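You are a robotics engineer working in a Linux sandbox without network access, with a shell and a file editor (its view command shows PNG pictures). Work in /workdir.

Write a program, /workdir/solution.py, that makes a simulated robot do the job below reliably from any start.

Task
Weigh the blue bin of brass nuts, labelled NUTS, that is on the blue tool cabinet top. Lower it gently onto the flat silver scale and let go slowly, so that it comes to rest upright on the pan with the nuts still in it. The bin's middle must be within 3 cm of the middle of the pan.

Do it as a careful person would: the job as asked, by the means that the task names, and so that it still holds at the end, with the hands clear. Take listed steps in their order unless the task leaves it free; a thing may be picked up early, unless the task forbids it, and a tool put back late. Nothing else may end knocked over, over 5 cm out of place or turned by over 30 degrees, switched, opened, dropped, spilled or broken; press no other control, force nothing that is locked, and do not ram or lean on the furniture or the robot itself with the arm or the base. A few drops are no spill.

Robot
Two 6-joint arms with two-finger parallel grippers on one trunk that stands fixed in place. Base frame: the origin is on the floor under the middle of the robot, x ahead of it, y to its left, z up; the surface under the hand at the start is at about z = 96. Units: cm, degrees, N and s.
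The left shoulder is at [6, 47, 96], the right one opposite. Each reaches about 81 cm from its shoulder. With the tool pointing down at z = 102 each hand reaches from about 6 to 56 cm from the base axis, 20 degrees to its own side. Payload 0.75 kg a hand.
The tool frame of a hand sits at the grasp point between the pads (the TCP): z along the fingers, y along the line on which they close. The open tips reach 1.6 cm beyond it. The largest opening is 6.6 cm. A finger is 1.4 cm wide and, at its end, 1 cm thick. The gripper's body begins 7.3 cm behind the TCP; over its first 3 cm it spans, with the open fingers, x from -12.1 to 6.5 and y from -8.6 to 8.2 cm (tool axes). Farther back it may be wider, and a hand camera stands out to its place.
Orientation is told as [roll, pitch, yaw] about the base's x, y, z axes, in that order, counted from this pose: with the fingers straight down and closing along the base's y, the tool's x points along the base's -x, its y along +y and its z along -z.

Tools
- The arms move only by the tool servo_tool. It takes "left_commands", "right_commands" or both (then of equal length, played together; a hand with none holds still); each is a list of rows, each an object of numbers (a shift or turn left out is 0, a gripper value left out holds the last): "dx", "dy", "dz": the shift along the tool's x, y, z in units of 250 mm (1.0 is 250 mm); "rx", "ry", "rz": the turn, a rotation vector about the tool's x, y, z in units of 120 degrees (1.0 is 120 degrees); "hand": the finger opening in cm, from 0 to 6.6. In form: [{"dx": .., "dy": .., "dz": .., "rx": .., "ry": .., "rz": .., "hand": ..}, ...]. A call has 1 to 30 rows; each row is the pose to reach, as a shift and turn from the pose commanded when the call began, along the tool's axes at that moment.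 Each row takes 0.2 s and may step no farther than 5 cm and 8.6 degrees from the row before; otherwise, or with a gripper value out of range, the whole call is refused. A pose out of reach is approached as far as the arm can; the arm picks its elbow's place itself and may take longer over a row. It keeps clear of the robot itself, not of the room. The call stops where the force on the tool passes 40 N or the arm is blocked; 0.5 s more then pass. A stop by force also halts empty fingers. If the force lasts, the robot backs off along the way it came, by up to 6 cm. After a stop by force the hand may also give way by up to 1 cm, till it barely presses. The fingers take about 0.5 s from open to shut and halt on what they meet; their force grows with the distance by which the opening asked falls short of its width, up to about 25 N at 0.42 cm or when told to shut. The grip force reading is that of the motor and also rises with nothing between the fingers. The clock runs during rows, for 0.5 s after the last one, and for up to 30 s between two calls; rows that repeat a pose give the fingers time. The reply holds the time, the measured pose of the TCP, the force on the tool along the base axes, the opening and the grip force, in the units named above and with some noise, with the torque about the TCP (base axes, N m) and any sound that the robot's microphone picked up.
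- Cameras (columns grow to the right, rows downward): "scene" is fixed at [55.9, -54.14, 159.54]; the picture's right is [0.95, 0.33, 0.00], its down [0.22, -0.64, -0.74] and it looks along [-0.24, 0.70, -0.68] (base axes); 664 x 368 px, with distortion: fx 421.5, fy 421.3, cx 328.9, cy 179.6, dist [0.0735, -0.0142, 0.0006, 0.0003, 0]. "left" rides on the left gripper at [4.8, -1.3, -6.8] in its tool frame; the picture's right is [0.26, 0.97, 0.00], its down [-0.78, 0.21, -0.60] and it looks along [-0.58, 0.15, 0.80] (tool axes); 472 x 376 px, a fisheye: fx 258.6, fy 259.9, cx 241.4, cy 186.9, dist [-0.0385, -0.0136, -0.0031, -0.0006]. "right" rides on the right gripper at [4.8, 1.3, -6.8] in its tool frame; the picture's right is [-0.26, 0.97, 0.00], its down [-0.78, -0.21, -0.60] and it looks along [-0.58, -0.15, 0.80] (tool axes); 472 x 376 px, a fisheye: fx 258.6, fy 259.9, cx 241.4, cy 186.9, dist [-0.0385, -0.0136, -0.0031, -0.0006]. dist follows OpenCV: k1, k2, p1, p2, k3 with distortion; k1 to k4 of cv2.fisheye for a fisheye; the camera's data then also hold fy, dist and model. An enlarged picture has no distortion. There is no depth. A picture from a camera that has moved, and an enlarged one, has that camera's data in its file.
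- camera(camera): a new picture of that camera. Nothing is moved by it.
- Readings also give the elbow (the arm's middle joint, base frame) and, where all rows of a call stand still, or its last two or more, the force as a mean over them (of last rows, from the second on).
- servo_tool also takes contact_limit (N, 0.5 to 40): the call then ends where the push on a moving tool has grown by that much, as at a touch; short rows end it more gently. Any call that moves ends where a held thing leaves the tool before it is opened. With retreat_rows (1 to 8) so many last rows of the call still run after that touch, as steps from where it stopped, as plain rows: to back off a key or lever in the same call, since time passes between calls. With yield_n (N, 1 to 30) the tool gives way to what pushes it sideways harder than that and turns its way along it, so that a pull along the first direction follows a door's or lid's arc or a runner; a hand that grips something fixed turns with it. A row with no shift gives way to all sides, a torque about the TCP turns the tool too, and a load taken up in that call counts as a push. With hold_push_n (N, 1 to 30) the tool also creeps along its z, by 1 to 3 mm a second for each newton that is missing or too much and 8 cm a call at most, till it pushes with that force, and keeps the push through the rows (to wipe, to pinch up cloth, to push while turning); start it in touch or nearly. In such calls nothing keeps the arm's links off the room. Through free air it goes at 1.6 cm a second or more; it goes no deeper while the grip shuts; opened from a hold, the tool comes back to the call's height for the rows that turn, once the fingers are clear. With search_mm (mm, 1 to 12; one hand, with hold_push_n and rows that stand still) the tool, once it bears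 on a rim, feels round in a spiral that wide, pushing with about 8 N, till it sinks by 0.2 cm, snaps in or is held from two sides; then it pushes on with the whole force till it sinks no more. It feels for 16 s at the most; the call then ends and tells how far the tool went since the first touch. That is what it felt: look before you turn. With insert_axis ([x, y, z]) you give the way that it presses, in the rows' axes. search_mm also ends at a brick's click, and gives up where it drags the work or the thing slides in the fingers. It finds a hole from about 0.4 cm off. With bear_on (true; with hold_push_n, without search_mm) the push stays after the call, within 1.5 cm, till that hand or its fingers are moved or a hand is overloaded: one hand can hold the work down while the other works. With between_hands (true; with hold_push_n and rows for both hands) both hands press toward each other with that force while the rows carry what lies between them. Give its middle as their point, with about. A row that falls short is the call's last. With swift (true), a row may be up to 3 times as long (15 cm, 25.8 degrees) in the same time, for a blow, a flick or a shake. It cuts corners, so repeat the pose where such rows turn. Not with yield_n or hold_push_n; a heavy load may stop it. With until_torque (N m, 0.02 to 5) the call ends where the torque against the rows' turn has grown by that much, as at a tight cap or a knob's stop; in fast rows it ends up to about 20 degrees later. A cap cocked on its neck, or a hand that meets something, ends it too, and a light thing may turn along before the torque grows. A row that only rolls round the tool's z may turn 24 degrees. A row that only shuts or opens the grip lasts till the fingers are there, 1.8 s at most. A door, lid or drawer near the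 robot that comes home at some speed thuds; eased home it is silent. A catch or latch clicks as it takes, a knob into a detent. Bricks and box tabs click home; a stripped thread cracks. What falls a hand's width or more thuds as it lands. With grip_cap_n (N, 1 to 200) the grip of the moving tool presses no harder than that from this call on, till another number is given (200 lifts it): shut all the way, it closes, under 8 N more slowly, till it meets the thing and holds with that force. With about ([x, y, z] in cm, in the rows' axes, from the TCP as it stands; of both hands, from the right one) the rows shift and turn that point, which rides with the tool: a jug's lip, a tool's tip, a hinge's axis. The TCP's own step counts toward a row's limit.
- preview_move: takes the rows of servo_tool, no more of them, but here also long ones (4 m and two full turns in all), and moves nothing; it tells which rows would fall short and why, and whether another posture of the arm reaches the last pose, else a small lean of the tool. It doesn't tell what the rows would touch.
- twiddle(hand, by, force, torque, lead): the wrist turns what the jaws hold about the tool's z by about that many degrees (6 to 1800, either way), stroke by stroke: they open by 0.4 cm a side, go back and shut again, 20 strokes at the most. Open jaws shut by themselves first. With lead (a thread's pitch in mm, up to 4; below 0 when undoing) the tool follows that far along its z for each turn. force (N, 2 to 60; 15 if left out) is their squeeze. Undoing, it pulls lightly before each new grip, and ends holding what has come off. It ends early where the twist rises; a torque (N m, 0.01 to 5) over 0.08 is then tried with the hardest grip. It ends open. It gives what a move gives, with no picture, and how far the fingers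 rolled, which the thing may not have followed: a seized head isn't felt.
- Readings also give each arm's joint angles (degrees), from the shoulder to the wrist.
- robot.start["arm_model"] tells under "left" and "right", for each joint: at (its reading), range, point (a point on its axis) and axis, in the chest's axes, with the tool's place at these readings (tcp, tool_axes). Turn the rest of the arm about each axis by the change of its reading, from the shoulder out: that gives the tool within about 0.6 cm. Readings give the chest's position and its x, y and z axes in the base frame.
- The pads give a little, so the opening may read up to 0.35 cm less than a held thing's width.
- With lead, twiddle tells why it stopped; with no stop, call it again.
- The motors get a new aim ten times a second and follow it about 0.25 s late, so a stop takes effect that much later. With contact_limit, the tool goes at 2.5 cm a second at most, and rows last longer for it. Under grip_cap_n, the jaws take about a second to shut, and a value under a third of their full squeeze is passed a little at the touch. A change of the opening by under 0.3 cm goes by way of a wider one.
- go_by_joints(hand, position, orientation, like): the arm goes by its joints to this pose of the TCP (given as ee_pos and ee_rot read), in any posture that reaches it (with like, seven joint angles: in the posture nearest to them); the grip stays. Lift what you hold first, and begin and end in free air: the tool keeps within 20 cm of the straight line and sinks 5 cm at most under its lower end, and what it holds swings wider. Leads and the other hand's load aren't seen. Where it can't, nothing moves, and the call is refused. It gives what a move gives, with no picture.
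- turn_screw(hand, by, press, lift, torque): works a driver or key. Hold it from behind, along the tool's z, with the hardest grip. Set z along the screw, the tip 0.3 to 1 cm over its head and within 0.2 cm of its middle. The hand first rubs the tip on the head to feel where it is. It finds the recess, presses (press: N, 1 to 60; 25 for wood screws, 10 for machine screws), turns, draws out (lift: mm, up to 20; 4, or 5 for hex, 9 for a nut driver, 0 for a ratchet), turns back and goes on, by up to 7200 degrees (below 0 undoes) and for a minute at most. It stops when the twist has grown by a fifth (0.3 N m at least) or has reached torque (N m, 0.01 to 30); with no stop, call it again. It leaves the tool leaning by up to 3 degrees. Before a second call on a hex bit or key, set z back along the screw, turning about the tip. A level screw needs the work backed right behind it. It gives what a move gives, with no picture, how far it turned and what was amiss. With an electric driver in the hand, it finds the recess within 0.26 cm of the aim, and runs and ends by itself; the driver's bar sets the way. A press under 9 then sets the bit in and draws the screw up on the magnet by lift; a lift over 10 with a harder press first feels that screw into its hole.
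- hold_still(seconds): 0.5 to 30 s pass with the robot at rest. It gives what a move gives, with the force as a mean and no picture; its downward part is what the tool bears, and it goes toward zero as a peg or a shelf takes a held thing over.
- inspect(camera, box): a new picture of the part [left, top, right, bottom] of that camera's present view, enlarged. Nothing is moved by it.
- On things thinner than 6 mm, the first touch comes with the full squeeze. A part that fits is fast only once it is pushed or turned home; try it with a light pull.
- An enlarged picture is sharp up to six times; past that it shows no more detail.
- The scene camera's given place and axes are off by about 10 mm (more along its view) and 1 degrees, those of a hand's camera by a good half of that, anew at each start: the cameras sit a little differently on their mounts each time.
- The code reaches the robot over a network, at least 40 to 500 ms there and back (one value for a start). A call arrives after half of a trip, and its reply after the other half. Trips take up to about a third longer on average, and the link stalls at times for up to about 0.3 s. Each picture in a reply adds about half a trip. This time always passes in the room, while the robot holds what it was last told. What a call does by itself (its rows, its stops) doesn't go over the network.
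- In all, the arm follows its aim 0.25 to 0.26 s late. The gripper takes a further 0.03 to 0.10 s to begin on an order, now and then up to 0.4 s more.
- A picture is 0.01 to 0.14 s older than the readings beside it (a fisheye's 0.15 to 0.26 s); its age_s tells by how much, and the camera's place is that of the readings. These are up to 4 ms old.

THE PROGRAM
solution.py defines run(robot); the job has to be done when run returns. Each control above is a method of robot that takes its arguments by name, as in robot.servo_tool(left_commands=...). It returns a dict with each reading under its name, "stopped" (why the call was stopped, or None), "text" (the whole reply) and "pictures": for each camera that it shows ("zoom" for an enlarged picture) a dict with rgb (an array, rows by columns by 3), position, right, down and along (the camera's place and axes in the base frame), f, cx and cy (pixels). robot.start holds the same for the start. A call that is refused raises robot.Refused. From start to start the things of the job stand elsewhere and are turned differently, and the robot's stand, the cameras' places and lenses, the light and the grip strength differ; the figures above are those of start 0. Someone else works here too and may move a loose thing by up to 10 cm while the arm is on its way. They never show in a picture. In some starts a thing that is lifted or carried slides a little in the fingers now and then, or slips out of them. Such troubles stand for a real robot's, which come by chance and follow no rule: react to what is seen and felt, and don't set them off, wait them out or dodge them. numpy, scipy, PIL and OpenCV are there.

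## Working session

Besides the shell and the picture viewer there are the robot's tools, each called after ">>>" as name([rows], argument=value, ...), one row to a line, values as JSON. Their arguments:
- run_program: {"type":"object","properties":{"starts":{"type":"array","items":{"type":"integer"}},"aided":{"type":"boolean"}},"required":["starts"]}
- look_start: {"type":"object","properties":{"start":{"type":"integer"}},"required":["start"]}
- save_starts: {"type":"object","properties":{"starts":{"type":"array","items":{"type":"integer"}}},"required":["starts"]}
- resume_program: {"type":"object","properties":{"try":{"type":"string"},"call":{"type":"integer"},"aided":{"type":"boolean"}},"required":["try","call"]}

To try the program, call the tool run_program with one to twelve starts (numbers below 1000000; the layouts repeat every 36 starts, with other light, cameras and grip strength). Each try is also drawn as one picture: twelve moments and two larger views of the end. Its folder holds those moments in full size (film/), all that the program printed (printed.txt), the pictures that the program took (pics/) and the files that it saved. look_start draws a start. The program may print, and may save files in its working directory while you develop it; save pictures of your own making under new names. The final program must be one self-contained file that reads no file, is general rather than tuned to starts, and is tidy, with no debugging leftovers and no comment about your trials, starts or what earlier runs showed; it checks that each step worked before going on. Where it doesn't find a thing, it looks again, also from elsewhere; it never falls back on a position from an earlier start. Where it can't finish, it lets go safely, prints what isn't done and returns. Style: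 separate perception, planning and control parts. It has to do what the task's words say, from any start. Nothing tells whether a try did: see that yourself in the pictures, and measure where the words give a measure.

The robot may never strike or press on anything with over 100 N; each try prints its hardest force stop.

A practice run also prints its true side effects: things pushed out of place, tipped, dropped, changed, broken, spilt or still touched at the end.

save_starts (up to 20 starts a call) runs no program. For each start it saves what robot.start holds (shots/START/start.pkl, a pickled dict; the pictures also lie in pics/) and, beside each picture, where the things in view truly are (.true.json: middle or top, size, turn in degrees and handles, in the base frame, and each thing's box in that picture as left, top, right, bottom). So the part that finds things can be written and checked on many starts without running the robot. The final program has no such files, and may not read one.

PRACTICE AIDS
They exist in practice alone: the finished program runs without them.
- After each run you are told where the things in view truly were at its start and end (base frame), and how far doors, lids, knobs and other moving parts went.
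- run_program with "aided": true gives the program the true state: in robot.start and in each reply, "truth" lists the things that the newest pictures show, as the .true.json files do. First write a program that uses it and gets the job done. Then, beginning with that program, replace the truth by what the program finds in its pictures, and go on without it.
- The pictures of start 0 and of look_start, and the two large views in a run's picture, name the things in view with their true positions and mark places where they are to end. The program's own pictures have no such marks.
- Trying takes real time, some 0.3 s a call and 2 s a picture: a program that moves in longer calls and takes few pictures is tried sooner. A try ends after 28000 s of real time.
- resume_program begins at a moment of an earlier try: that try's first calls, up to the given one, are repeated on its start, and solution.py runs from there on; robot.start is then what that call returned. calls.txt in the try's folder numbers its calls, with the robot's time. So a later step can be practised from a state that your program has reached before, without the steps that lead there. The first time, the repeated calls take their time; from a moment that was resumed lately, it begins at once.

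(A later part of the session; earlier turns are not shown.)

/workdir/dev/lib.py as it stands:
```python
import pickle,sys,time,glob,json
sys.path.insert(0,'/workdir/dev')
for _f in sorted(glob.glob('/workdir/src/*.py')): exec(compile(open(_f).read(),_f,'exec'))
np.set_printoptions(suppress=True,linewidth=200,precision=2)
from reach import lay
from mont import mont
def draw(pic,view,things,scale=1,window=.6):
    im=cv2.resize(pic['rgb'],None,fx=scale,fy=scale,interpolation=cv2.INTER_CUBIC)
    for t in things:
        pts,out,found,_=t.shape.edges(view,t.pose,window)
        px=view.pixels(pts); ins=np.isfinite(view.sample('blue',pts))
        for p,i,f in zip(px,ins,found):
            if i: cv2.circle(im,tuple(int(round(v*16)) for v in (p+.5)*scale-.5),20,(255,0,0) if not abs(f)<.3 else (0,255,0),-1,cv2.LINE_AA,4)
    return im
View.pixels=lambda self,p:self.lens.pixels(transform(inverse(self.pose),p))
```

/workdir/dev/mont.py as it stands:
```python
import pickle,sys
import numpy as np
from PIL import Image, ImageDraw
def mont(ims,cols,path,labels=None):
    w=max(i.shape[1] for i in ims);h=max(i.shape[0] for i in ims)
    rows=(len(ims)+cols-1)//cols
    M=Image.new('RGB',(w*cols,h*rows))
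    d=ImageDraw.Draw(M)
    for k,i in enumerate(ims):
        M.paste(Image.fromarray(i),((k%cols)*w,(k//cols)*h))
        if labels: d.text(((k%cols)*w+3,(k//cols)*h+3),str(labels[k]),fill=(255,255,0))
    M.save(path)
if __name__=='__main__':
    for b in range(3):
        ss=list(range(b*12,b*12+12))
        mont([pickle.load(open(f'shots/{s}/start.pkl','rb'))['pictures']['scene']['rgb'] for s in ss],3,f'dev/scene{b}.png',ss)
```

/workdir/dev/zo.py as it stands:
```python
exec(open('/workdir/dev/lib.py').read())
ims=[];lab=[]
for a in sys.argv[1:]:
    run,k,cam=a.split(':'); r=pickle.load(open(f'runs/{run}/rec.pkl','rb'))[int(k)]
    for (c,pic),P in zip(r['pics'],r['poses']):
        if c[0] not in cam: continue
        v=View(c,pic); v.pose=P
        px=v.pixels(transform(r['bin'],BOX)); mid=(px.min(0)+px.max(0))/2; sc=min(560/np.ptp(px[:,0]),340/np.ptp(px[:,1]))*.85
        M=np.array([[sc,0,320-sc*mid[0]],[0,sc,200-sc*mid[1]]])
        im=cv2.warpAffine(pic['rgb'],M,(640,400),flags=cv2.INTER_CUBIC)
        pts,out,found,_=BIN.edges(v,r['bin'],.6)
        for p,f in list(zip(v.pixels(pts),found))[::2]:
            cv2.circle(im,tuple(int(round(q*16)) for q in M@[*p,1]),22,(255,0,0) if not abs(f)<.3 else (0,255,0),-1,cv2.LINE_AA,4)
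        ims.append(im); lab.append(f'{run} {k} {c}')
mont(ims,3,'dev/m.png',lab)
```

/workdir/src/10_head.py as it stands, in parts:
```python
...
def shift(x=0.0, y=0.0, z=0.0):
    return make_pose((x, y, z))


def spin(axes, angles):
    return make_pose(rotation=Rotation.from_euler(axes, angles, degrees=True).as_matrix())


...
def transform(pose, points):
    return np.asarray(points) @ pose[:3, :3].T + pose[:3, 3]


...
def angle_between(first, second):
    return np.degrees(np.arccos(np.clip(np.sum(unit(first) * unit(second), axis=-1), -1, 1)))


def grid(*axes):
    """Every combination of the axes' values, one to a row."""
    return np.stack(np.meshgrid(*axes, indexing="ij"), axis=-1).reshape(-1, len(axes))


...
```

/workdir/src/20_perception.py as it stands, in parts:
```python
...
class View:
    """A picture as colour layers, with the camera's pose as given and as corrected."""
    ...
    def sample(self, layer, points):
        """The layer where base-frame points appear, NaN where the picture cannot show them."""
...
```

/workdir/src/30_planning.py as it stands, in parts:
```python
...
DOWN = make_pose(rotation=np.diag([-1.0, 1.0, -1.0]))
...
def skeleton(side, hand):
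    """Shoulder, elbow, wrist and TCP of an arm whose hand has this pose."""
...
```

```bash
cd /workdir; cat > dev/td.py <<'E'
import re,sys,glob
for r in sys.argv[1:]:
    L=open(r+'/log.txt').read().split('\n')
    def P(l):
        m=re.match(r'\s+[\d.]+ (.) n\d+ \[([^]]*)\].*T \(\[([^]]*)\], (-?\d+), (-?\d+), ([\d.]+)\).*lag \[([^]]*)\] F \[([^]]*)\]',l)
        return (float(m[2].split(',')[2]),float(m[3].split(',')[2]),float(m[6]),float(m[7].split()[2]),float(m[8].split(',')[2])) if m else None
    for i,l in enumerate(L):
        if l.startswith('== touch_down'):
            j=i+1
            while P(L[j]): j+=1
            rows=[P(x) for x in L[i+1:j]]
            rel=P(L[j+2]) if L[j+1].startswith('== release') else None
            print(r[5:],len(rows),'hand z',[x[0] for x in rows[-5:]],'bin z',[x[1] for x in rows[-5:]],'Fz',[round(x[4]) for x in rows[-4:]],'rel',rel and (round(rel[0]-rows[-1][0],2),rel[1]))
E
python3 dev/td.py runs/012* runs/013*
cat > dev/t_nuts.py <<'E'
exec(open('/workdir/dev/lib.py').read())
for run in sys.argv[1:]:
    R=pickle.load(open(f'{run}/rec.pkl','rb'))
    out=[]
    for r in (R[0],R[-1]):
        floor = transform(r['bin'], grid(np.arange(-10, 10.1, 0.5), np.arange(-6, 6.1, 0.5), (1.2,)))
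        for (c,pic),P in zip(r['pics'],r['poses']):
            v=View(c,pic); v.pose=P; s=v.sample('brass',floor)
            out.append(f"{c[0]} {np.sum(s>.15):3d} {np.sum(s>0):3d} {np.sum(v.sample('blue',floor)<0.1):3d} {np.nanmax(s):5.2f}")
    print(run[5:].ljust(12),' | '.join(out))
E
python3 dev/t_nuts.py runs/012* runs/013*; python3 dev/zo.py 013_start16:0:lrs 013_start16:-1:lrs
```

```text
012_start17 8 hand z [105.12, 104.88, 104.8, 104.83, 105.0] bin z [102.4, 102.2, 102.2, 102.2, 102.3] Fz [3, 8, 15, -11] rel (-0.03, 102.2)
012_start26 9 hand z [105.15, 104.77, 104.65, 104.64, 104.73] bin z [102.5, 102.3, 102.2, 102.2, 102.2] Fz [7, 12, 23, -6] rel (-0.02, 102.2)
012_start30 7 hand z [104.75, 104.27, 104.27, 104.26, 104.61] bin z [102.5, 102.2, 102.2, 102.2, 102.4] Fz [14, 8, 19, -15] rel (0.34, 102.2)
012_start35 9 hand z [104.48, 104.27, 104.2, 104.19, 104.23] bin z [102.3, 102.2, 102.2, 102.2, 102.2] Fz [3, 18, 15, -8] rel (0.01, 102.2)
012_start7 4 hand z [106.3, 106.43, 106.44, 106.19] bin z [104.0, 104.1, 104.1, 103.8] Fz [0, 4, 3, -6] rel None
012_start7 12 hand z [104.86, 104.53, 104.43, 104.45, 104.47] bin z [102.4, 102.2, 102.2, 102.2, 102.2] Fz [6, 13, 15, 0] rel (-0.19, 102.2)
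012_start9 11 hand z [104.9, 104.67, 104.59, 104.58, 104.59] bin z [102.4, 102.3, 102.2, 102.2, 102.2] Fz [4, 14, 18, -5] rel (-0.19, 102.2)
013_start10 8 hand z [105.78, 105.41, 105.38, 105.22, 105.22] bin z [103.2, 102.8, 102.8, 102.7, 102.6] Fz [2, 2, 2, -8] rel (0.19, 102.2)
013_start11 6 hand z [105.45, 105.19, 105.15, 105.16, 105.62] bin z [102.4, 102.2, 102.3, 102.3, 102.6] Fz [11, 11, 14, -14] rel None
013_start11 8 hand z [105.39, 105.19, 105.15, 105.16, 105.51] bin z [102.3, 102.2, 102.2, 102.2, 102.4] Fz [9, 7, 4, -13] rel (0.67, 102.2)
013_start12 7 hand z [104.71, 104.08, 104.09, 104.12, 104.29] bin z [102.7, 102.2, 102.2, 102.3, 102.4] Fz [8, 12, 14, -12] rel (0.26, 102.2)
013_start15 8 hand z [104.68, 104.39, 104.27, 104.27, 104.37] bin z [102.4, 102.3, 102.3, 102.3, 102.3] Fz [13, 18, 19, -12] rel (0.01, 102.2)
013_start16 7 hand z [105.11, 104.28, 104.28, 104.28, 104.55] bin z [102.8, 102.2, 102.2, 102.3, 102.3] Fz [11, 12, 14, -10] rel (0.13, 102.2)
013_start18 11 hand z [104.92, 104.67, 104.63, 104.63, 104.66] bin z [102.4, 102.2, 102.2, 102.2, 102.2] Fz [3, 7, 9, 1] rel (-0.06, 102.2)
013_start19 7 hand z [104.88, 104.2, 104.14, 104.15, 104.55] bin z [102.8, 102.3, 102.2, 102.3, 102.5] Fz [10, 14, 16, -13] rel (0.12, 102.2)
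013_start20 7 hand z [105.26, 104.95, 104.9, 104.88, 104.92] bin z [102.4, 102.2, 102.2, 102.2, 102.2] Fz [9, 7, 14, 3] rel (0.02, 102.2)
013_start21 7 hand z [105.26, 104.58, 104.47, 104.4, 104.71] bin z [102.9, 102.3, 102.3, 102.2, 102.4] Fz [10, 15, 19, -13] rel (-0.03, 102.2)
013_start23 7 hand z [104.52, 104.12, 103.99, 103.98, 104.21] bin z [102.6, 102.3, 102.2, 102.2, 102.3] Fz [10, 15, 17, -3] rel (-0.01, 102.2)
013_start25 8 hand z [104.67, 104.26, 104.23, 104.23, 104.51] bin z [102.4, 102.2, 102.2, 102.2, 102.4] Fz [11, 14, 16, -12] rel (0.03, 102.2)
013_start6 8 hand z [104.56, 104.2, 104.24, 104.28, 104.26] bin z [102.5, 102.2, 102.3, 102.3, 102.2] Fz [13, 14, 0, -11] rel (0.02, 102.2)
012_start17  l  31  42  64  0.43 | r   0   0   0 -0.44 | s   0   0   0 -2.29 | l   0   0  10 -0.22 | r  29  35  46  0.38 | s  12  22  28  0.39
012_start26  l   0   0   0 -2.65 | r  16  24  39  0.29 | s  21  65  76  0.34 | l   0   0   0 -2.09 | r  30  37  43  0.41 | s  18  62  72  0.27
012_start30  l   9  17  53  0.28 | r   0   0   0 -2.55 | s  19  24  26  0.44 | l  12  18  60  0.38 | r   0   0   0 -0.29 | s   0   0   3 -0.11
012_start35  l  34  42  72  0.42 | r   0   0   0 -1.72 | s   9  20  28  0.28 | l  25  30  65  0.39 | r   6  11  12  0.28 | s  17  28  36  0.44
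012_start7   l   0   0   0 -1.39 | r   0   0   0 -2.46 | s  38  46  56  0.43 | l   0   0   0 -2.69 | r  29  41  48  0.40 | s   5   7  20  0.30
012_start9   l  23  28  75  0.40 | r   9  23  41  0.24 | s   0   3   8  0.01 | l   0   0   0 -2.27 | r  53  63  78  0.44 | s   0   2   5  0.01
013_start10  l   0   4   9  0.11 | r  36  47  70  0.37 | s  43  47  53  0.43 | l   0   0   0 -0.75 | r  36  41  63  0.43 | s  34  65  75  0.45
013_start11  l   0   0  13 -0.01 | r   0   0   0 -2.45 | s  34  40  62  0.40 | l   0   0  68 -0.01 | r  30  40  51  0.38 | s  20  32  51  0.35
013_start12  l   0   0   0 -1.57 | r   0   0   0 -2.64 | s  19  25  48  0.39 | l   0   0   0 -2.83 | r  29  42  49  0.44 | s   6  10  33  0.33
013_start15  l  29  33  66  0.36 | r   0   0   0 -0.79 | s   0   2   6  0.09 | l   9  15  41  0.35 | r   3   7  36  0.24 | s  43  52  55  0.43
013_start16  l   0   0  40 -0.12 | r   0   0   0 -2.70 | s  26  31  52  0.39 | l   0   0  54 -0.11 | r   0   1   5  0.01 | s   0   3  26  0.11
013_start18  l  12  17  61  0.27 | r   0   0   0 -2.16 | s  19  27  29  0.34 | l   0   0  19 -0.18 | r  45  54  66  0.42 | s   0   0   0 -0.42
013_start19  l  36  45  52  0.42 | r   0   0   0 -0.35 | s  37  48  61  0.43 | l  10  17  48  0.32 | r  28  40  48  0.40 | s  34  63  78  0.35
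013_start20  l   0   1  41  0.04 | r   0   0   0 -2.52 | s  34  46  61  0.39 | l   0   0  66 -0.00 | r  17  27  35  0.39 | s  10  16  38  0.36
013_start21  l   7  12  47  0.19 | r   0   0   0 -2.96 | s  28  36  37  0.42 | l   4  11  43  0.25 | r   0   1   1  0.07 | s   0   0   8 -0.02
013_start23  l  33  38  61  0.38 | r   0   1   6  0.02 | s   2   5   9  0.27 | l  13  20  44  0.34 | r  27  37  46  0.38 | s  48  56  59  0.48
013_start25  l  33  42  64  0.41 | r   0   3  10  0.06 | s  31  40  50  0.38 | l  19  30  63  0.37 | r  35  45  50  0.42 | s  69  80  86  0.46
013_start6   l   0   0   0 -2.54 | r   0   0   0 -3.36 | s  12  16  21  0.37 | l   0   0   0 -3.54 | r  15  25  36  0.31 | s   1   2  13  0.19
```

View /workdir/dev/m.png

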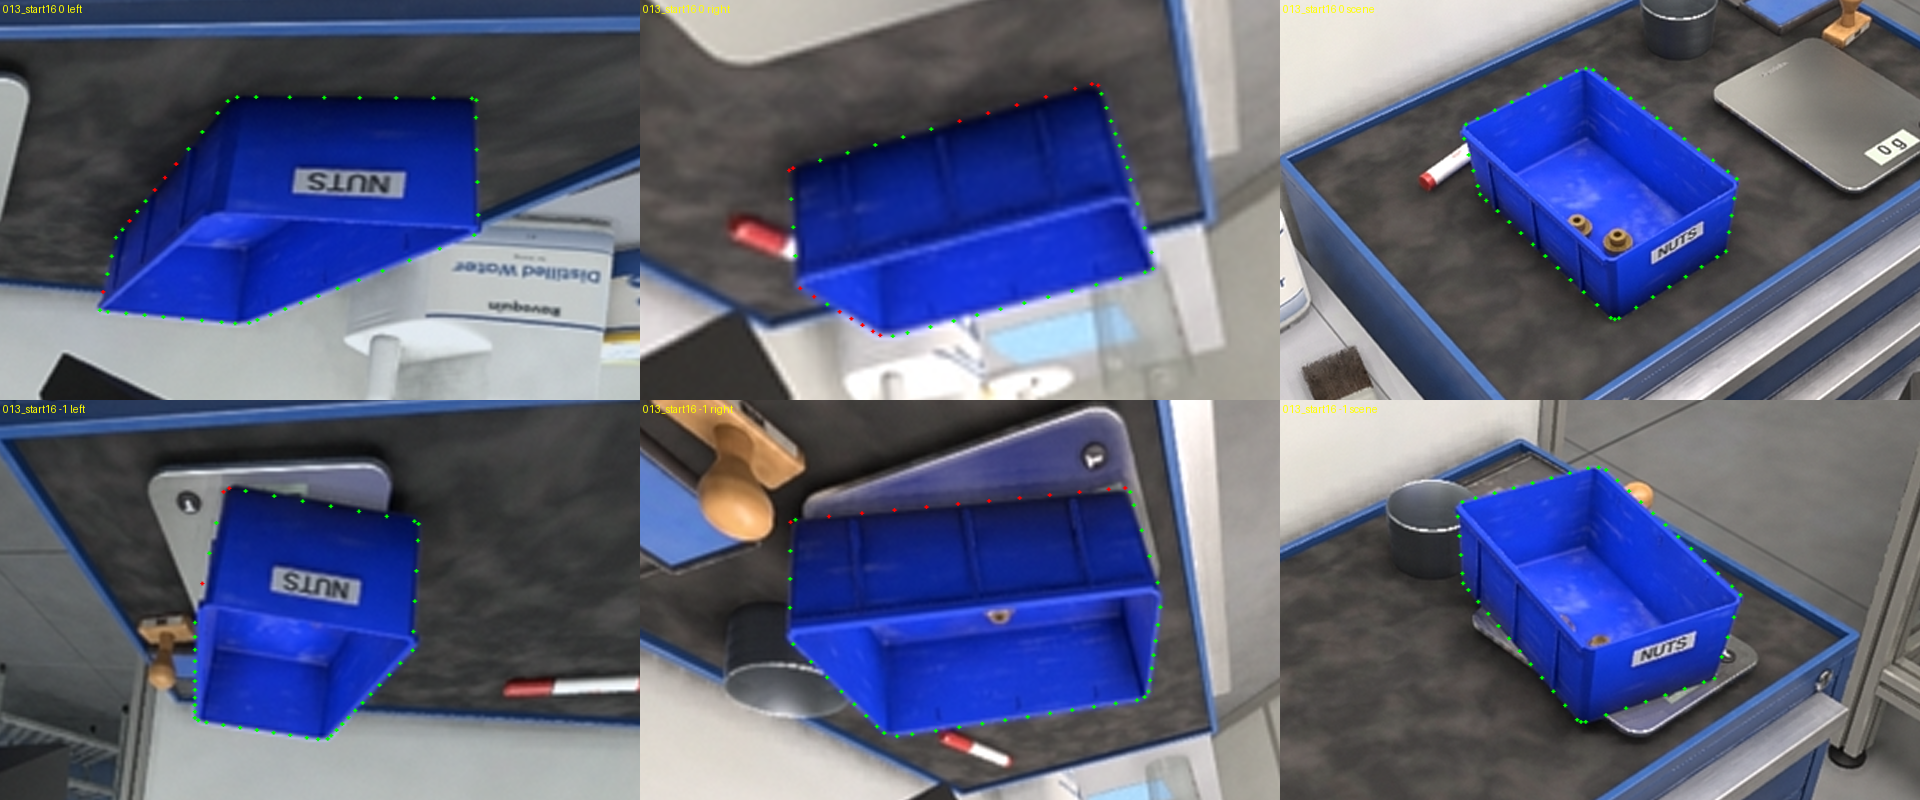

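```bash
cd /workdir; cat > dev/fr.py <<'E'
exec(open('/workdir/dev/lib.py').read())
import re
rows=[]
for r in sys.argv[1:]:
    ph=''
    for l in open(r+'/log.txt'):
        if l.startswith('=='): ph=l.split()[1]
        m=re.match(r'\s+[\d.]+ (.) n\d+ \[([^]]*)\] \[([^]]*)\].*lag \[([^]]*)\] F \[([^]]*)\]',l)
        if not m: continue
        side='left' if m[1]=='l' else 'right'
        P=shift(*eval(m[2]))@spin('xyz',eval(m[3]))@DOWN
        s,e,w,t=skeleton(side,P)
        rows.append((np.linalg.norm(w-s),np.linalg.norm(eval(m[5])),np.linalg.norm([float(x) for x in m[4].split()][:3]),angle_between(w-e,t-w),r[5:],ph))
A=np.array([x[:4] for x in rows])
for a,b in zip([20,35,40,45,50,53,55,56,57,58,59,60],[35,40,45,50,53,55,56,57,58,59,60,62]):
    k=(A[:,0]>=a)&(A[:,0]<b)
    if k.any(): print(a,b,k.sum(),'F mean %.0f max %.0f lag mean %.1f max %.1f'%(A[k,1].mean(),A[k,1].max(),A[k,2].mean(),A[k,2].max()))
for x in sorted(rows,key=lambda x:-x[1])[:30]: print('%.1f F %.0f lag %.1f bend %.0f'%x[:4],*x[4:])
E
python3 dev/fr.py runs/012* runs/013*; cat dev/t_plan.py; grep -h "^== grasp" runs/013*/log.txt; grep -h -B3 -A3 "stopped" runs/011_start26/log.txt | cut -c1-250 | head -30
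```

```text
20 35 6 F mean 11 max 15 lag mean 0.7 max 2.1
35 40 92 F mean 9 max 19 lag mean 0.7 max 2.2
40 45 115 F mean 13 max 26 lag mean 0.8 max 2.4
45 50 119 F mean 16 max 23 lag mean 0.9 max 2.3
50 53 46 F mean 20 max 27 lag mean 0.9 max 2.6
53 55 26 F mean 22 max 30 lag mean 1.1 max 2.7
55 56 27 F mean 24 max 31 lag mean 1.1 max 3.0
56 57 59 F mean 20 max 33 lag mean 0.9 max 3.5
57 58 92 F mean 22 max 36 lag mean 1.1 max 3.4
58 59 58 F mean 23 max 38 lag mean 1.4 max 3.4
59 60 19 F mean 31 max 37 lag mean 0.7 max 2.1
60 62 27 F mean 22 max 33 lag mean 1.3 max 3.2
58.6 F 38 lag 2.3 bend 63 012_start7 grasp
58.9 F 38 lag 2.0 bend 76 013_start11 convey
58.2 F 37 lag 0.3 bend 89 013_start21 convey
58.5 F 37 lag 1.9 bend 68 013_start6 convey
59.1 F 37 lag 0.2 bend 93 013_start21 withdraw
59.2 F 36 lag 0.2 bend 95 012_start30 withdraw
57.6 F 36 lag 0.4 bend 86 012_start30 touch_down
58.4 F 36 lag 1.8 bend 75 013_start11 convey
57.7 F 36 lag 0.5 bend 85 013_start21 touch_down
59.4 F 36 lag 0.2 bend 78 013_start18 grasp
58.1 F 36 lag 3.4 bend 74 013_start11 touch_down
58.3 F 35 lag 0.2 bend 90 012_start30 convey
57.8 F 35 lag 3.2 bend 73 013_start11 touch_down
57.3 F 35 lag 3.3 bend 57 012_start7 convey
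58.2 F 35 lag 2.0 bend 73 013_start11 touch_down
59.1 F 34 lag 2.1 bend 83 012_start9 grasp
57.8 F 34 lag 1.8 bend 65 013_start6 touch_down
58.8 F 34 lag 1.2 bend 69 013_start6 withdraw
59.8 F 34 lag 0.2 bend 70 012_start7 grasp
59.3 F 34 lag 0.1 bend 99 013_start15 withdraw
60.0 F 34 lag 1.2 bend 76 013_start6 withdraw
58.1 F 34 lag 2.1 bend 72 013_start11 touch_down
57.3 F 33 lag 2.0 bend 65 013_start6 convey
58.0 F 33 lag 1.7 bend 72 013_start11 touch_down
58.5 F 33 lag 1.7 bend 76 013_start16 convey
57.6 F 33 lag 1.4 bend 63 013_start6 touch_down
58.4 F 33 lag 2.5 bend 74 013_start11 touch_down
60.2 F 33 lag 0.2 bend 101 013_start21 withdraw
58.0 F 33 lag 0.7 bend 88 012_start30 touch_down
57.9 F 33 lag 0.4 bend 88 012_start30 touch_down
exec(open('/workdir/dev/lib.py').read())
for s in range(int(sys.argv[1]),36,2):
    st=pickle.load(open(f'shots/{s}/start.pkl','rb')); t=time.time()
    V={c:View(c,p) for c,p in st['pictures'].items()}
    H={c:shift(*st[c+'_ee_pos'])@spin('xyz',st[c+'_ee_rot'])@DOWN for c in SIDES}
    sc=Scout(V['scene'].pose[:3,3],{c:inverse(H[c])@V[c].pose for c in SIDES})
    b,pan=lay(s); B,S=level_pose(*b[:2],96,0),level_pose(*pan[:2],97.8,0)
    carry=plan_job(B,S); T=np.array([B[:3,3],S[:3,3]]); L=sc.plan(T,carry)
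    out=f'{s:2d} bin {b[:2].round()} pan {pan[:2].round()} cam {sc.scene_eye.round()} {carry.side[0]}'
    for side in (OTHER[carry.side],carry.side):
        h=L.poses[side]; cam=h@sc.mounts[side]; eye=cam[:3,3]
        fr=[np.mean(clear_margin(side,transform(inverse(cam),t_+BOX))>0.03) for t_ in T]
        e=Rotation.from_matrix((h@DOWN)[:3,:3]).as_euler('xyz',degrees=True)
        out+=f' | {eye.round()} z{h[2,3]:.0f} p{e[1]:.0f} y{e[2]:.0f} fr {np.round(fr,1)} tri {angle_between(eye-T,sc.scene_eye-T).round()} r {np.linalg.norm(eye-T,axis=1).round()} sh {np.array([shaded(t_+BOX,sc.scene_eye,body(side,h)) for t_ in T]).round(1)}'
        if side!=carry.side: out+=f' room {cdist(body(side,h),carry.sweep()).min():.0f}'
    print(out.replace('. ',' ').replace('.]',']').replace('  ',' '),f'{time.time()-t:.1f}s',flush=True)
== grasp right tilt 15 goal [ 47.06 -19.34  97.8 ] [ -0.   -0.  -14.5]
== grasp left tilt 39 goal [47.68 -9.42 97.8 ] [ -0.   -0.  -13.8]
== grasp left tilt 39 goal [ 42.82 -12.24  97.8 ] [ -0.   -0.  -14.5]
== grasp left tilt 15 goal [47.93 -0.16 97.8 ] [  0.   -0.  -14.5]
== grasp left tilt 42 goal [51.63 -6.68 97.8 ] [  0.   -0.  -15.8]
== grasp right tilt 39 goal [ 47.77 -23.13  97.8 ] [ -0.   -0.  -14.4]
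== grasp left tilt 15 goal [45.03 -1.67 97.8 ] [ -0.   0. -15.]
== grasp left tilt 45 goal [ 47.28 -11.35  97.8 ] [ -0.   -0.  -15.3]
== grasp left tilt 21 goal [46.48 -3.32 97.8 ] [  0.   -0.  -15.1]
== grasp left tilt 15 goal [52.45  4.7  97.8 ] [  0.   -0.  -14.6]
== grasp left tilt 15 goal [46.67  2.09 97.8 ] [ -0.   -0.  -14.9]
== grasp left tilt 48 goal [ 42.81 -15.19  97.8 ] [  0.   -0.  -14.8]
  198.0 r n5 [36.25, -59.59, 104.82] [-0.1, -21.0, 74.3] w 0.41 33.3 T ([47.3, -61.7, 102.2], -14, 0, 97.8) 
  199.8 r n5 [36.33, -59.64, 104.77] [-0.5, -21.0, 74.5] w 0.4 33.0 T ([47.3, -61.7, 102.2], -14, 0, 97.8) 
  201.5 r n5 [36.38, -59.65, 104.76] [-0.9, -21.1, 74.7] w 0.38 32.2 T ([47.4, -61.7, 102.2], -14, 0, 97.8) 
  203.1 r n5 [36.41, -59.65, 104.79] [-1.7, -21.1, 75.2] w 0.33 33.1 T ([47.5, -61.7, 102.2], -14, 0, 97.8) ['stops so far: 1, the hardest at 40 N', 'stopped in row 5 (right hand): the force on the tool passed its limit at 40 N (the readings are from
!! touch_down: the right arm was stopped (stopped in row 5 (right hand): the force on the tool passed its limit at 40 N (the readings are from after the stop); the commanded pose is now the measured one)
== release
  209.0 r n26 [36.41, -59.67, 104.79] [-1.6, -21.1, 75.0] w 6.57 0.0 T ([47.5, -61.7, 102.2], -14, 0, 97.8) ['stops so far: 1, the hardest at 40 N']
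== withdraw
--
  495.3 r n5 [36.18, -59.98, 105.2] [-1.5, -33.0, 72.6] w 0.33 32.4 T ([47.2, -62.1, 102.2], -14, 0, 97.8) ['stops so far: 1, the hardest at 40 N']
  497.1 r n5 [36.2, -59.97, 105.19] [-1.8, -33.1, 72.6] w 0.33 31.9 T ([47.2, -62.1, 102.2], -14, 0, 97.8) ['stops so far: 1, the hardest at 40 N']
  498.8 r n5 [36.22, -59.95, 105.17] [-2.0, -33.1, 72.5] w 0.33 32.6 T ([47.2, -62.1, 102.2], -14, 0, 97.8) ['stops so far: 1, the hardest at 40 N']
  500.6 r n5 [36.25, -59.88, 105.22] [-2.7, -33.1, 73.7] w 0.31 31.3 T ([47.2, -62.2, 102.2], -15, 0, 97.8) ['stops so far: 2, the hardest at 40 N', 'stopped in row 5 (right hand): the force on the tool passed its limit at 40 N (the readings are from
!! touch_down: the right arm was stopped (stopped in row 5 (right hand): the force on the tool passed its limit at 40 N (the readings are from after the stop); the commanded pose is now the measured one)
== release
  506.7 r n26 [36.26, -59.92, 105.24] [-2.0, -33.0, 72.5] w 6.56 0.0 T ([47.2, -62.2, 102.2], -15, 0, 97.8) ['stops so far: 2, the hardest at 40 N']
== withdraw
```

```bash
cd /workdir; sed -n '/== set_down/,/== withdraw/p' runs/013_start10/log.txt | sed -E 's/ scale \[[^]]*\] [-0-9.]+//; s/ pan \(.*\)//' | cut -c1-200; sed -n '/== set_down/,/== touch_down.*zzz/p' runs/012_start7/log.txt | head -9| sed -E 's/ scale \[[^]]*\] [-0-9.]+//; s/ pan \(.*\)//' | cut -c1-200;  for r in runs/012* runs/013*; do echo -n "$r "; grep -B2 "== release" $r/log.txt | head -2 | sed -E 's/.* T \(/T (/; s/ lag.*//; s/#.* free/free/' | tr '\n' ' '; grep -B1 "== set_down" $r/log.txt | head -1 | sed -E 's/.*ERR/ERR/; s/ pan.*//'; done
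```

```text
== set_down
== touch_down
  64.6 r n5 [35.89, -16.34, 106.46] [-4.7, -15.2, 78.1] w 0.26 29.7 T ([47.2, -19.7, 104.0], -15, 0, 99.5)  lag [-0.1 -0.3  1.3  1.2 -1.7  0.1] F [13.1, 12.9, 4.2]
  66.2 r n5 [35.88, -16.4, 106.34] [-4.7, -15.1, 78.0] w 0.26 29.4 T ([47.2, -19.7, 103.9], -15, 0, 99.4)  lag [-0.1 -0.3  1.   1.2 -1.3  0.1] F [10.4, 10.1, 2.8]
  67.7 r n5 [35.93, -16.38, 106.11] [-4.5, -15.3, 77.8] w 0.26 30.0 T ([47.2, -19.7, 103.6], -15, 0, 99.1)  lag [-0.1 -0.3  0.8  1.  -1.1  0.3] F [4.1, 4.8, -2.6]
  69.3 r n5 [35.88, -16.56, 105.78] [-4.0, -15.2, 77.9] w 0.26 30.2 T ([47.2, -19.9, 103.2], -15, 1, 98.6)  lag [-0.  -0.1  0.8  0.8 -1.3  0.1] F [8.1, 7.9, 3.5]
  70.8 r n5 [35.9, -16.56, 105.41] [-4.1, -15.3, 77.8] w 0.26 30.5 T ([47.2, -19.9, 102.8], -15, 1, 98.3)  lag [-0.  -0.   0.7  0.6 -1.1  0.2] F [5.9, 6.1, 2.1]
  72.4 r n5 [35.9, -16.49, 105.38] [-4.3, -15.3, 77.6] w 0.26 30.4 T ([47.2, -19.8, 102.8], -15, 0, 98.3)  lag [-0.  -0.   0.4  0.5 -0.8  0.4] F [6.2, 4.6, 2.3]
  74.0 r n5 [35.91, -16.49, 105.22] [-4.3, -15.3, 77.7] w 0.26 29.9 T ([47.2, -19.8, 102.7], -15, 0, 98.2)  lag [-0.   0.   0.1  0.3 -0.6  0.5] F [3.0, 2.7, 1.7]
  76.2 r n8 [35.83, -16.54, 105.22] [-4.2, -15.1, 77.7] w 0.26 30.1 T ([47.1, -19.9, 102.6], -15, 0, 98.1)  lag [ 0.  -0.   0.9  0.8 -1.1  0.3] F [-0.8, -1.0, -8.2]
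#9 follow ok=True 0.8s bin [ 46.97 -19.31  97.81] [ -0.   -0.  -15.1] sup [0.41 0.8 ] [0.39 0.38] ERR [ 0.01  0.23 -0.39] -0.6 0.0 free [ 46.98 -19.49  98.12] [  0.4   0.7 -14.6]
== release
  83.2 r n26 [35.91, -16.59, 105.41] [-4.6, -15.2, 78.3] w 6.54 0.1 T ([47.1, -19.8, 102.2], -15, 0, 97.8)  lag [-0.1  0.   0.7  0.8 -0.7 -0.2] F [5.4, 3.2, 0.0]
== withdraw
== set_down
== touch_down
  69.4 r n5 [31.39, -17.43, 106.3] [2.2, -46.4, 72.5] w 0.25 32.8 T ([42.1, -20.3, 104.0], -15, 1, 99.4)  lag [ 0.  -0.1  0.7  0.4 -1.5  0.3] F [8.1, 4.7, -0.2]
  70.9 r n5 [31.45, -17.31, 106.43] [2.1, -47.0, 72.5] w 0.25 33.0 T ([42.2, -20.2, 104.1], -15, 1, 99.5)  lag [ 0.1 -0.   0.1 -0.  -0.9  0.3] F [3.8, 3.3, 4.0]
  72.5 r n5 [31.45, -17.28, 106.44] [2.1, -47.4, 72.8] w 0.25 33.4 T ([42.2, -20.1, 104.1], -15, 1, 99.4)  lag [ 0.1  0.  -0.3 -0.6 -0.3  0.1] F [0.9, 1.8, 3.4]
  74.6 r n8 [31.41, -17.52, 106.19] [2.7, -46.4, 71.9] w 0.25 33.1 T ([42.1, -20.5, 103.8], -16, 1, 99.2)  lag [-0.   0.   0.8  0.3 -1.8  0.5] F [4.6, 0.6, -5.6]
#11 follow ok=True 0.6s bin [ 41.44 -21.24  99.46] [ -0.1   0.6 -15.5] sup [0.81 0.85] [0.49 0.59] ERR [-0.01 -0.09  0.05] 0.7 -0.4 free [ 41.44 -21.24  99.46] [ -0.1   0.6 -15.5]
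  77.8 r n9 [31.34, -17.15, 106.87] [1.6, -46.6, 73.0] w 0.25 33.4 T ([42.1, -20.0, 104.6], -15, 0, 100.1)  lag [ 0.1  0.2  0.8  0.3 -1.7  0.5] F [-3.7, -1.3, -10.9]
== touch_down
runs/012_start17 T ([42.3, -5.2, 102.3], -16, 1, 97.8)  free [42.28 -4.17 97.8 ] [ -1.1   0.6 -15.3] ERR [-0.04  0.17 -0.1 ] -0.5 -0.8
runs/012_start26 T ([47.2, -62.1, 102.2], -15, 0, 97.8)  free [ 47.55 -62.96  97.79] [ -0.8   0.  -15.5] ERR [ 0.22 -0.45 -0.08] 0.2 -0.8
runs/012_start30 T ([47.1, -2.1, 102.4], -15, 1, 97.8)  free [46.78 -2.62 98.05] [  0.1   1.3 -15.9] ERR [-0.04  0.02  0.04] -0.1 0.3
runs/012_start35 T ([47.2, 6.8, 102.2], -15, 0, 97.8)  free [47.75  6.16 98.01] [ -1.4  -0.2 -17. ] ERR [0.09 0.01 0.07] -0.4 -0.8
runs/012_start7 T ([42.4, -19.7, 102.2], -14, 0, 97.8)  free [ 41.98 -20.59  97.89] [ -0.4  -0.8 -14.4] ERR [ 0.05 -0.12  0.03] 0.1 -0.9
runs/012_start9 T ([42.3, -29.3, 102.2], -15, 0, 97.8)  free [ 42.12 -28.4   97.64] [ -0.1   0.1 -15.2] ERR [ 0.12 -0.3  -0.12] -0.7 0.1
runs/013_start10 T ([47.1, -19.9, 102.6], -15, 0, 98.1)  free [ 46.98 -19.49  98.12] [  0.4   0.7 -14.6] ERR [ 0.11  0.01 -0.14] 0.8 0.1
runs/013_start11 T ([46.8, -9.7, 102.4], -15, 1, 97.8)  free [47.18 -8.79 98.05] [ -0.5   1.5 -13.9] ERR [0.01 0.1  0.17] -0.5 -0.7
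runs/013_start12 T ([42.3, -12.0, 102.4], -14, 0, 97.9)  free [ 42.83 -12.21  97.99] [ -0.3   1.1 -14.4] ERR [0.02 0.03 0.06] -0.4 0.6
runs/013_start15 T ([47.3, -0.7, 102.3], -15, 0, 97.8)  free [47.91 -0.3  97.93] [ -2.1   1.  -14.8] ERR [0.04 0.   0.04] -0.0 -0.3
runs/013_start16 T ([52.2, -5.9, 102.3], -14, 1, 97.8)  free [51.71 -6.61 97.96] [  0.6   0.8 -15.5] ERR [ 0.08 -0.    0.1 ] -0.0 -0.2
runs/013_start18 T ([47.3, -23.1, 102.2], -14, 0, 97.8)  free [ 47.95 -23.18  97.97] [  0.2  -0.  -13.6] ERR [0.03 0.25 0.19] 0.6 0.3
runs/013_start19 T ([44.0, -1.7, 102.5], -16, 0, 98.1)  free [44.94 -1.51 98.29] [  0.1   1.6 -14.7] ERR [ 0.07  0.16 -0.  ] 0.6 -0.1
runs/013_start20 T ([47.3, -11.7, 102.2], -15, 0, 97.8)  free [ 47.35 -11.58  97.89] [ -0.4   0.3 -15.3] ERR [-0.    0.06  0.09] -0.3 -0.8
runs/013_start21 T ([47.1, -3.8, 102.4], -15, 1, 97.8)  free [46.41 -3.31 98.05] [ -0.5   1.1 -15.5] ERR [ 0.11  0.11 -0.05] 0.1 -0.5
runs/013_start23 T ([52.4, 4.1, 102.3], -15, 1, 97.8)  free [52.6   4.56 97.92] [ -0.7   0.2 -15.2] ERR [-0.02  0.07  0.09] 0.0 -0.5
runs/013_start25 T ([47.2, 0.5, 102.4], -16, 1, 97.8)  free [46.64  1.99 97.84] [ -0.2   0.1 -15.5] ERR [0.02 0.16 0.01] -0.0 -0.4
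runs/013_start6 T ([42.2, -15.3, 102.2], -15, 0, 97.8)  free [ 42.67 -15.07  98.04] [ -0.1   1.3 -15.3] ERR [-0.05  0.11  0.18] -0.8 -0.6
```

```bash
cd /workdir; cat > dev/fz.py <<'E'
import re,sys
out=[]
for r in sys.argv[1:]:
    ph=''; best={}
    for l in open(r+'/log.txt'):
        if l.startswith('=='): ph=l.split()[1]
        m=re.match(r'\s+[\d.]+ (.) n\d+ \[([^]]*)\].*T \(\[([^]]*)\], (-?\d+), (-?\d+), ([\d.]+)\).*lag \[([^]]*)\] F \[([^]]*)\]',l)
        if not m: continue
        fz=float(m[8].split(',')[2]); bz=float(m[3].split(',')[2])
        if ph=='touch_down' and bz<102.45: continue
        best[ph]=max(best.get(ph,-99),fz)
    print(r[5:],{k:v for k,v in best.items() if k in('grasp','convey','touch_down')})
E
python3 dev/fz.py runs/012* runs/013*
```

```text
012_start17 {'grasp': 6.5, 'convey': -6.2, 'touch_down': 4.2}
012_start26 {'grasp': 7.2, 'convey': 4.4, 'touch_down': 4.6}
012_start30 {'grasp': 8.8, 'convey': 1.7, 'touch_down': 6.6}
012_start35 {'grasp': 7.0, 'convey': -6.2, 'touch_down': 5.1}
012_start7 {'grasp': 8.5, 'convey': 3.8, 'touch_down': 6.4}
012_start9 {'grasp': 11.8, 'convey': 4.7, 'touch_down': 3.7}
013_start10 {'grasp': 10.0, 'convey': 6.8, 'touch_down': 4.2}
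013_start11 {'grasp': 7.7, 'convey': -7.4, 'touch_down': 7.1}
013_start12 {'grasp': 6.8, 'convey': -6.3, 'touch_down': 5.5}
013_start15 {'grasp': 8.2, 'convey': -6.4, 'touch_down': 6.8}
013_start16 {'grasp': 7.4, 'convey': 0.6, 'touch_down': 4.7}
013_start18 {'grasp': 7.1, 'convey': 6.1, 'touch_down': 4.2}
013_start19 {'grasp': 6.9, 'convey': -8.7, 'touch_down': 5.5}
013_start20 {'grasp': 6.9, 'convey': -5.8, 'touch_down': -6.2}
013_start21 {'grasp': 8.3, 'convey': 3.9, 'touch_down': 7.1}
013_start23 {'grasp': 6.1, 'convey': -8.8, 'touch_down': 2.9}
013_start25 {'grasp': 7.4, 'convey': 0.8, 'touch_down': 2.0}
013_start6 {'grasp': 7.8, 'convey': -6.8, 'touch_down': 5.3}
```

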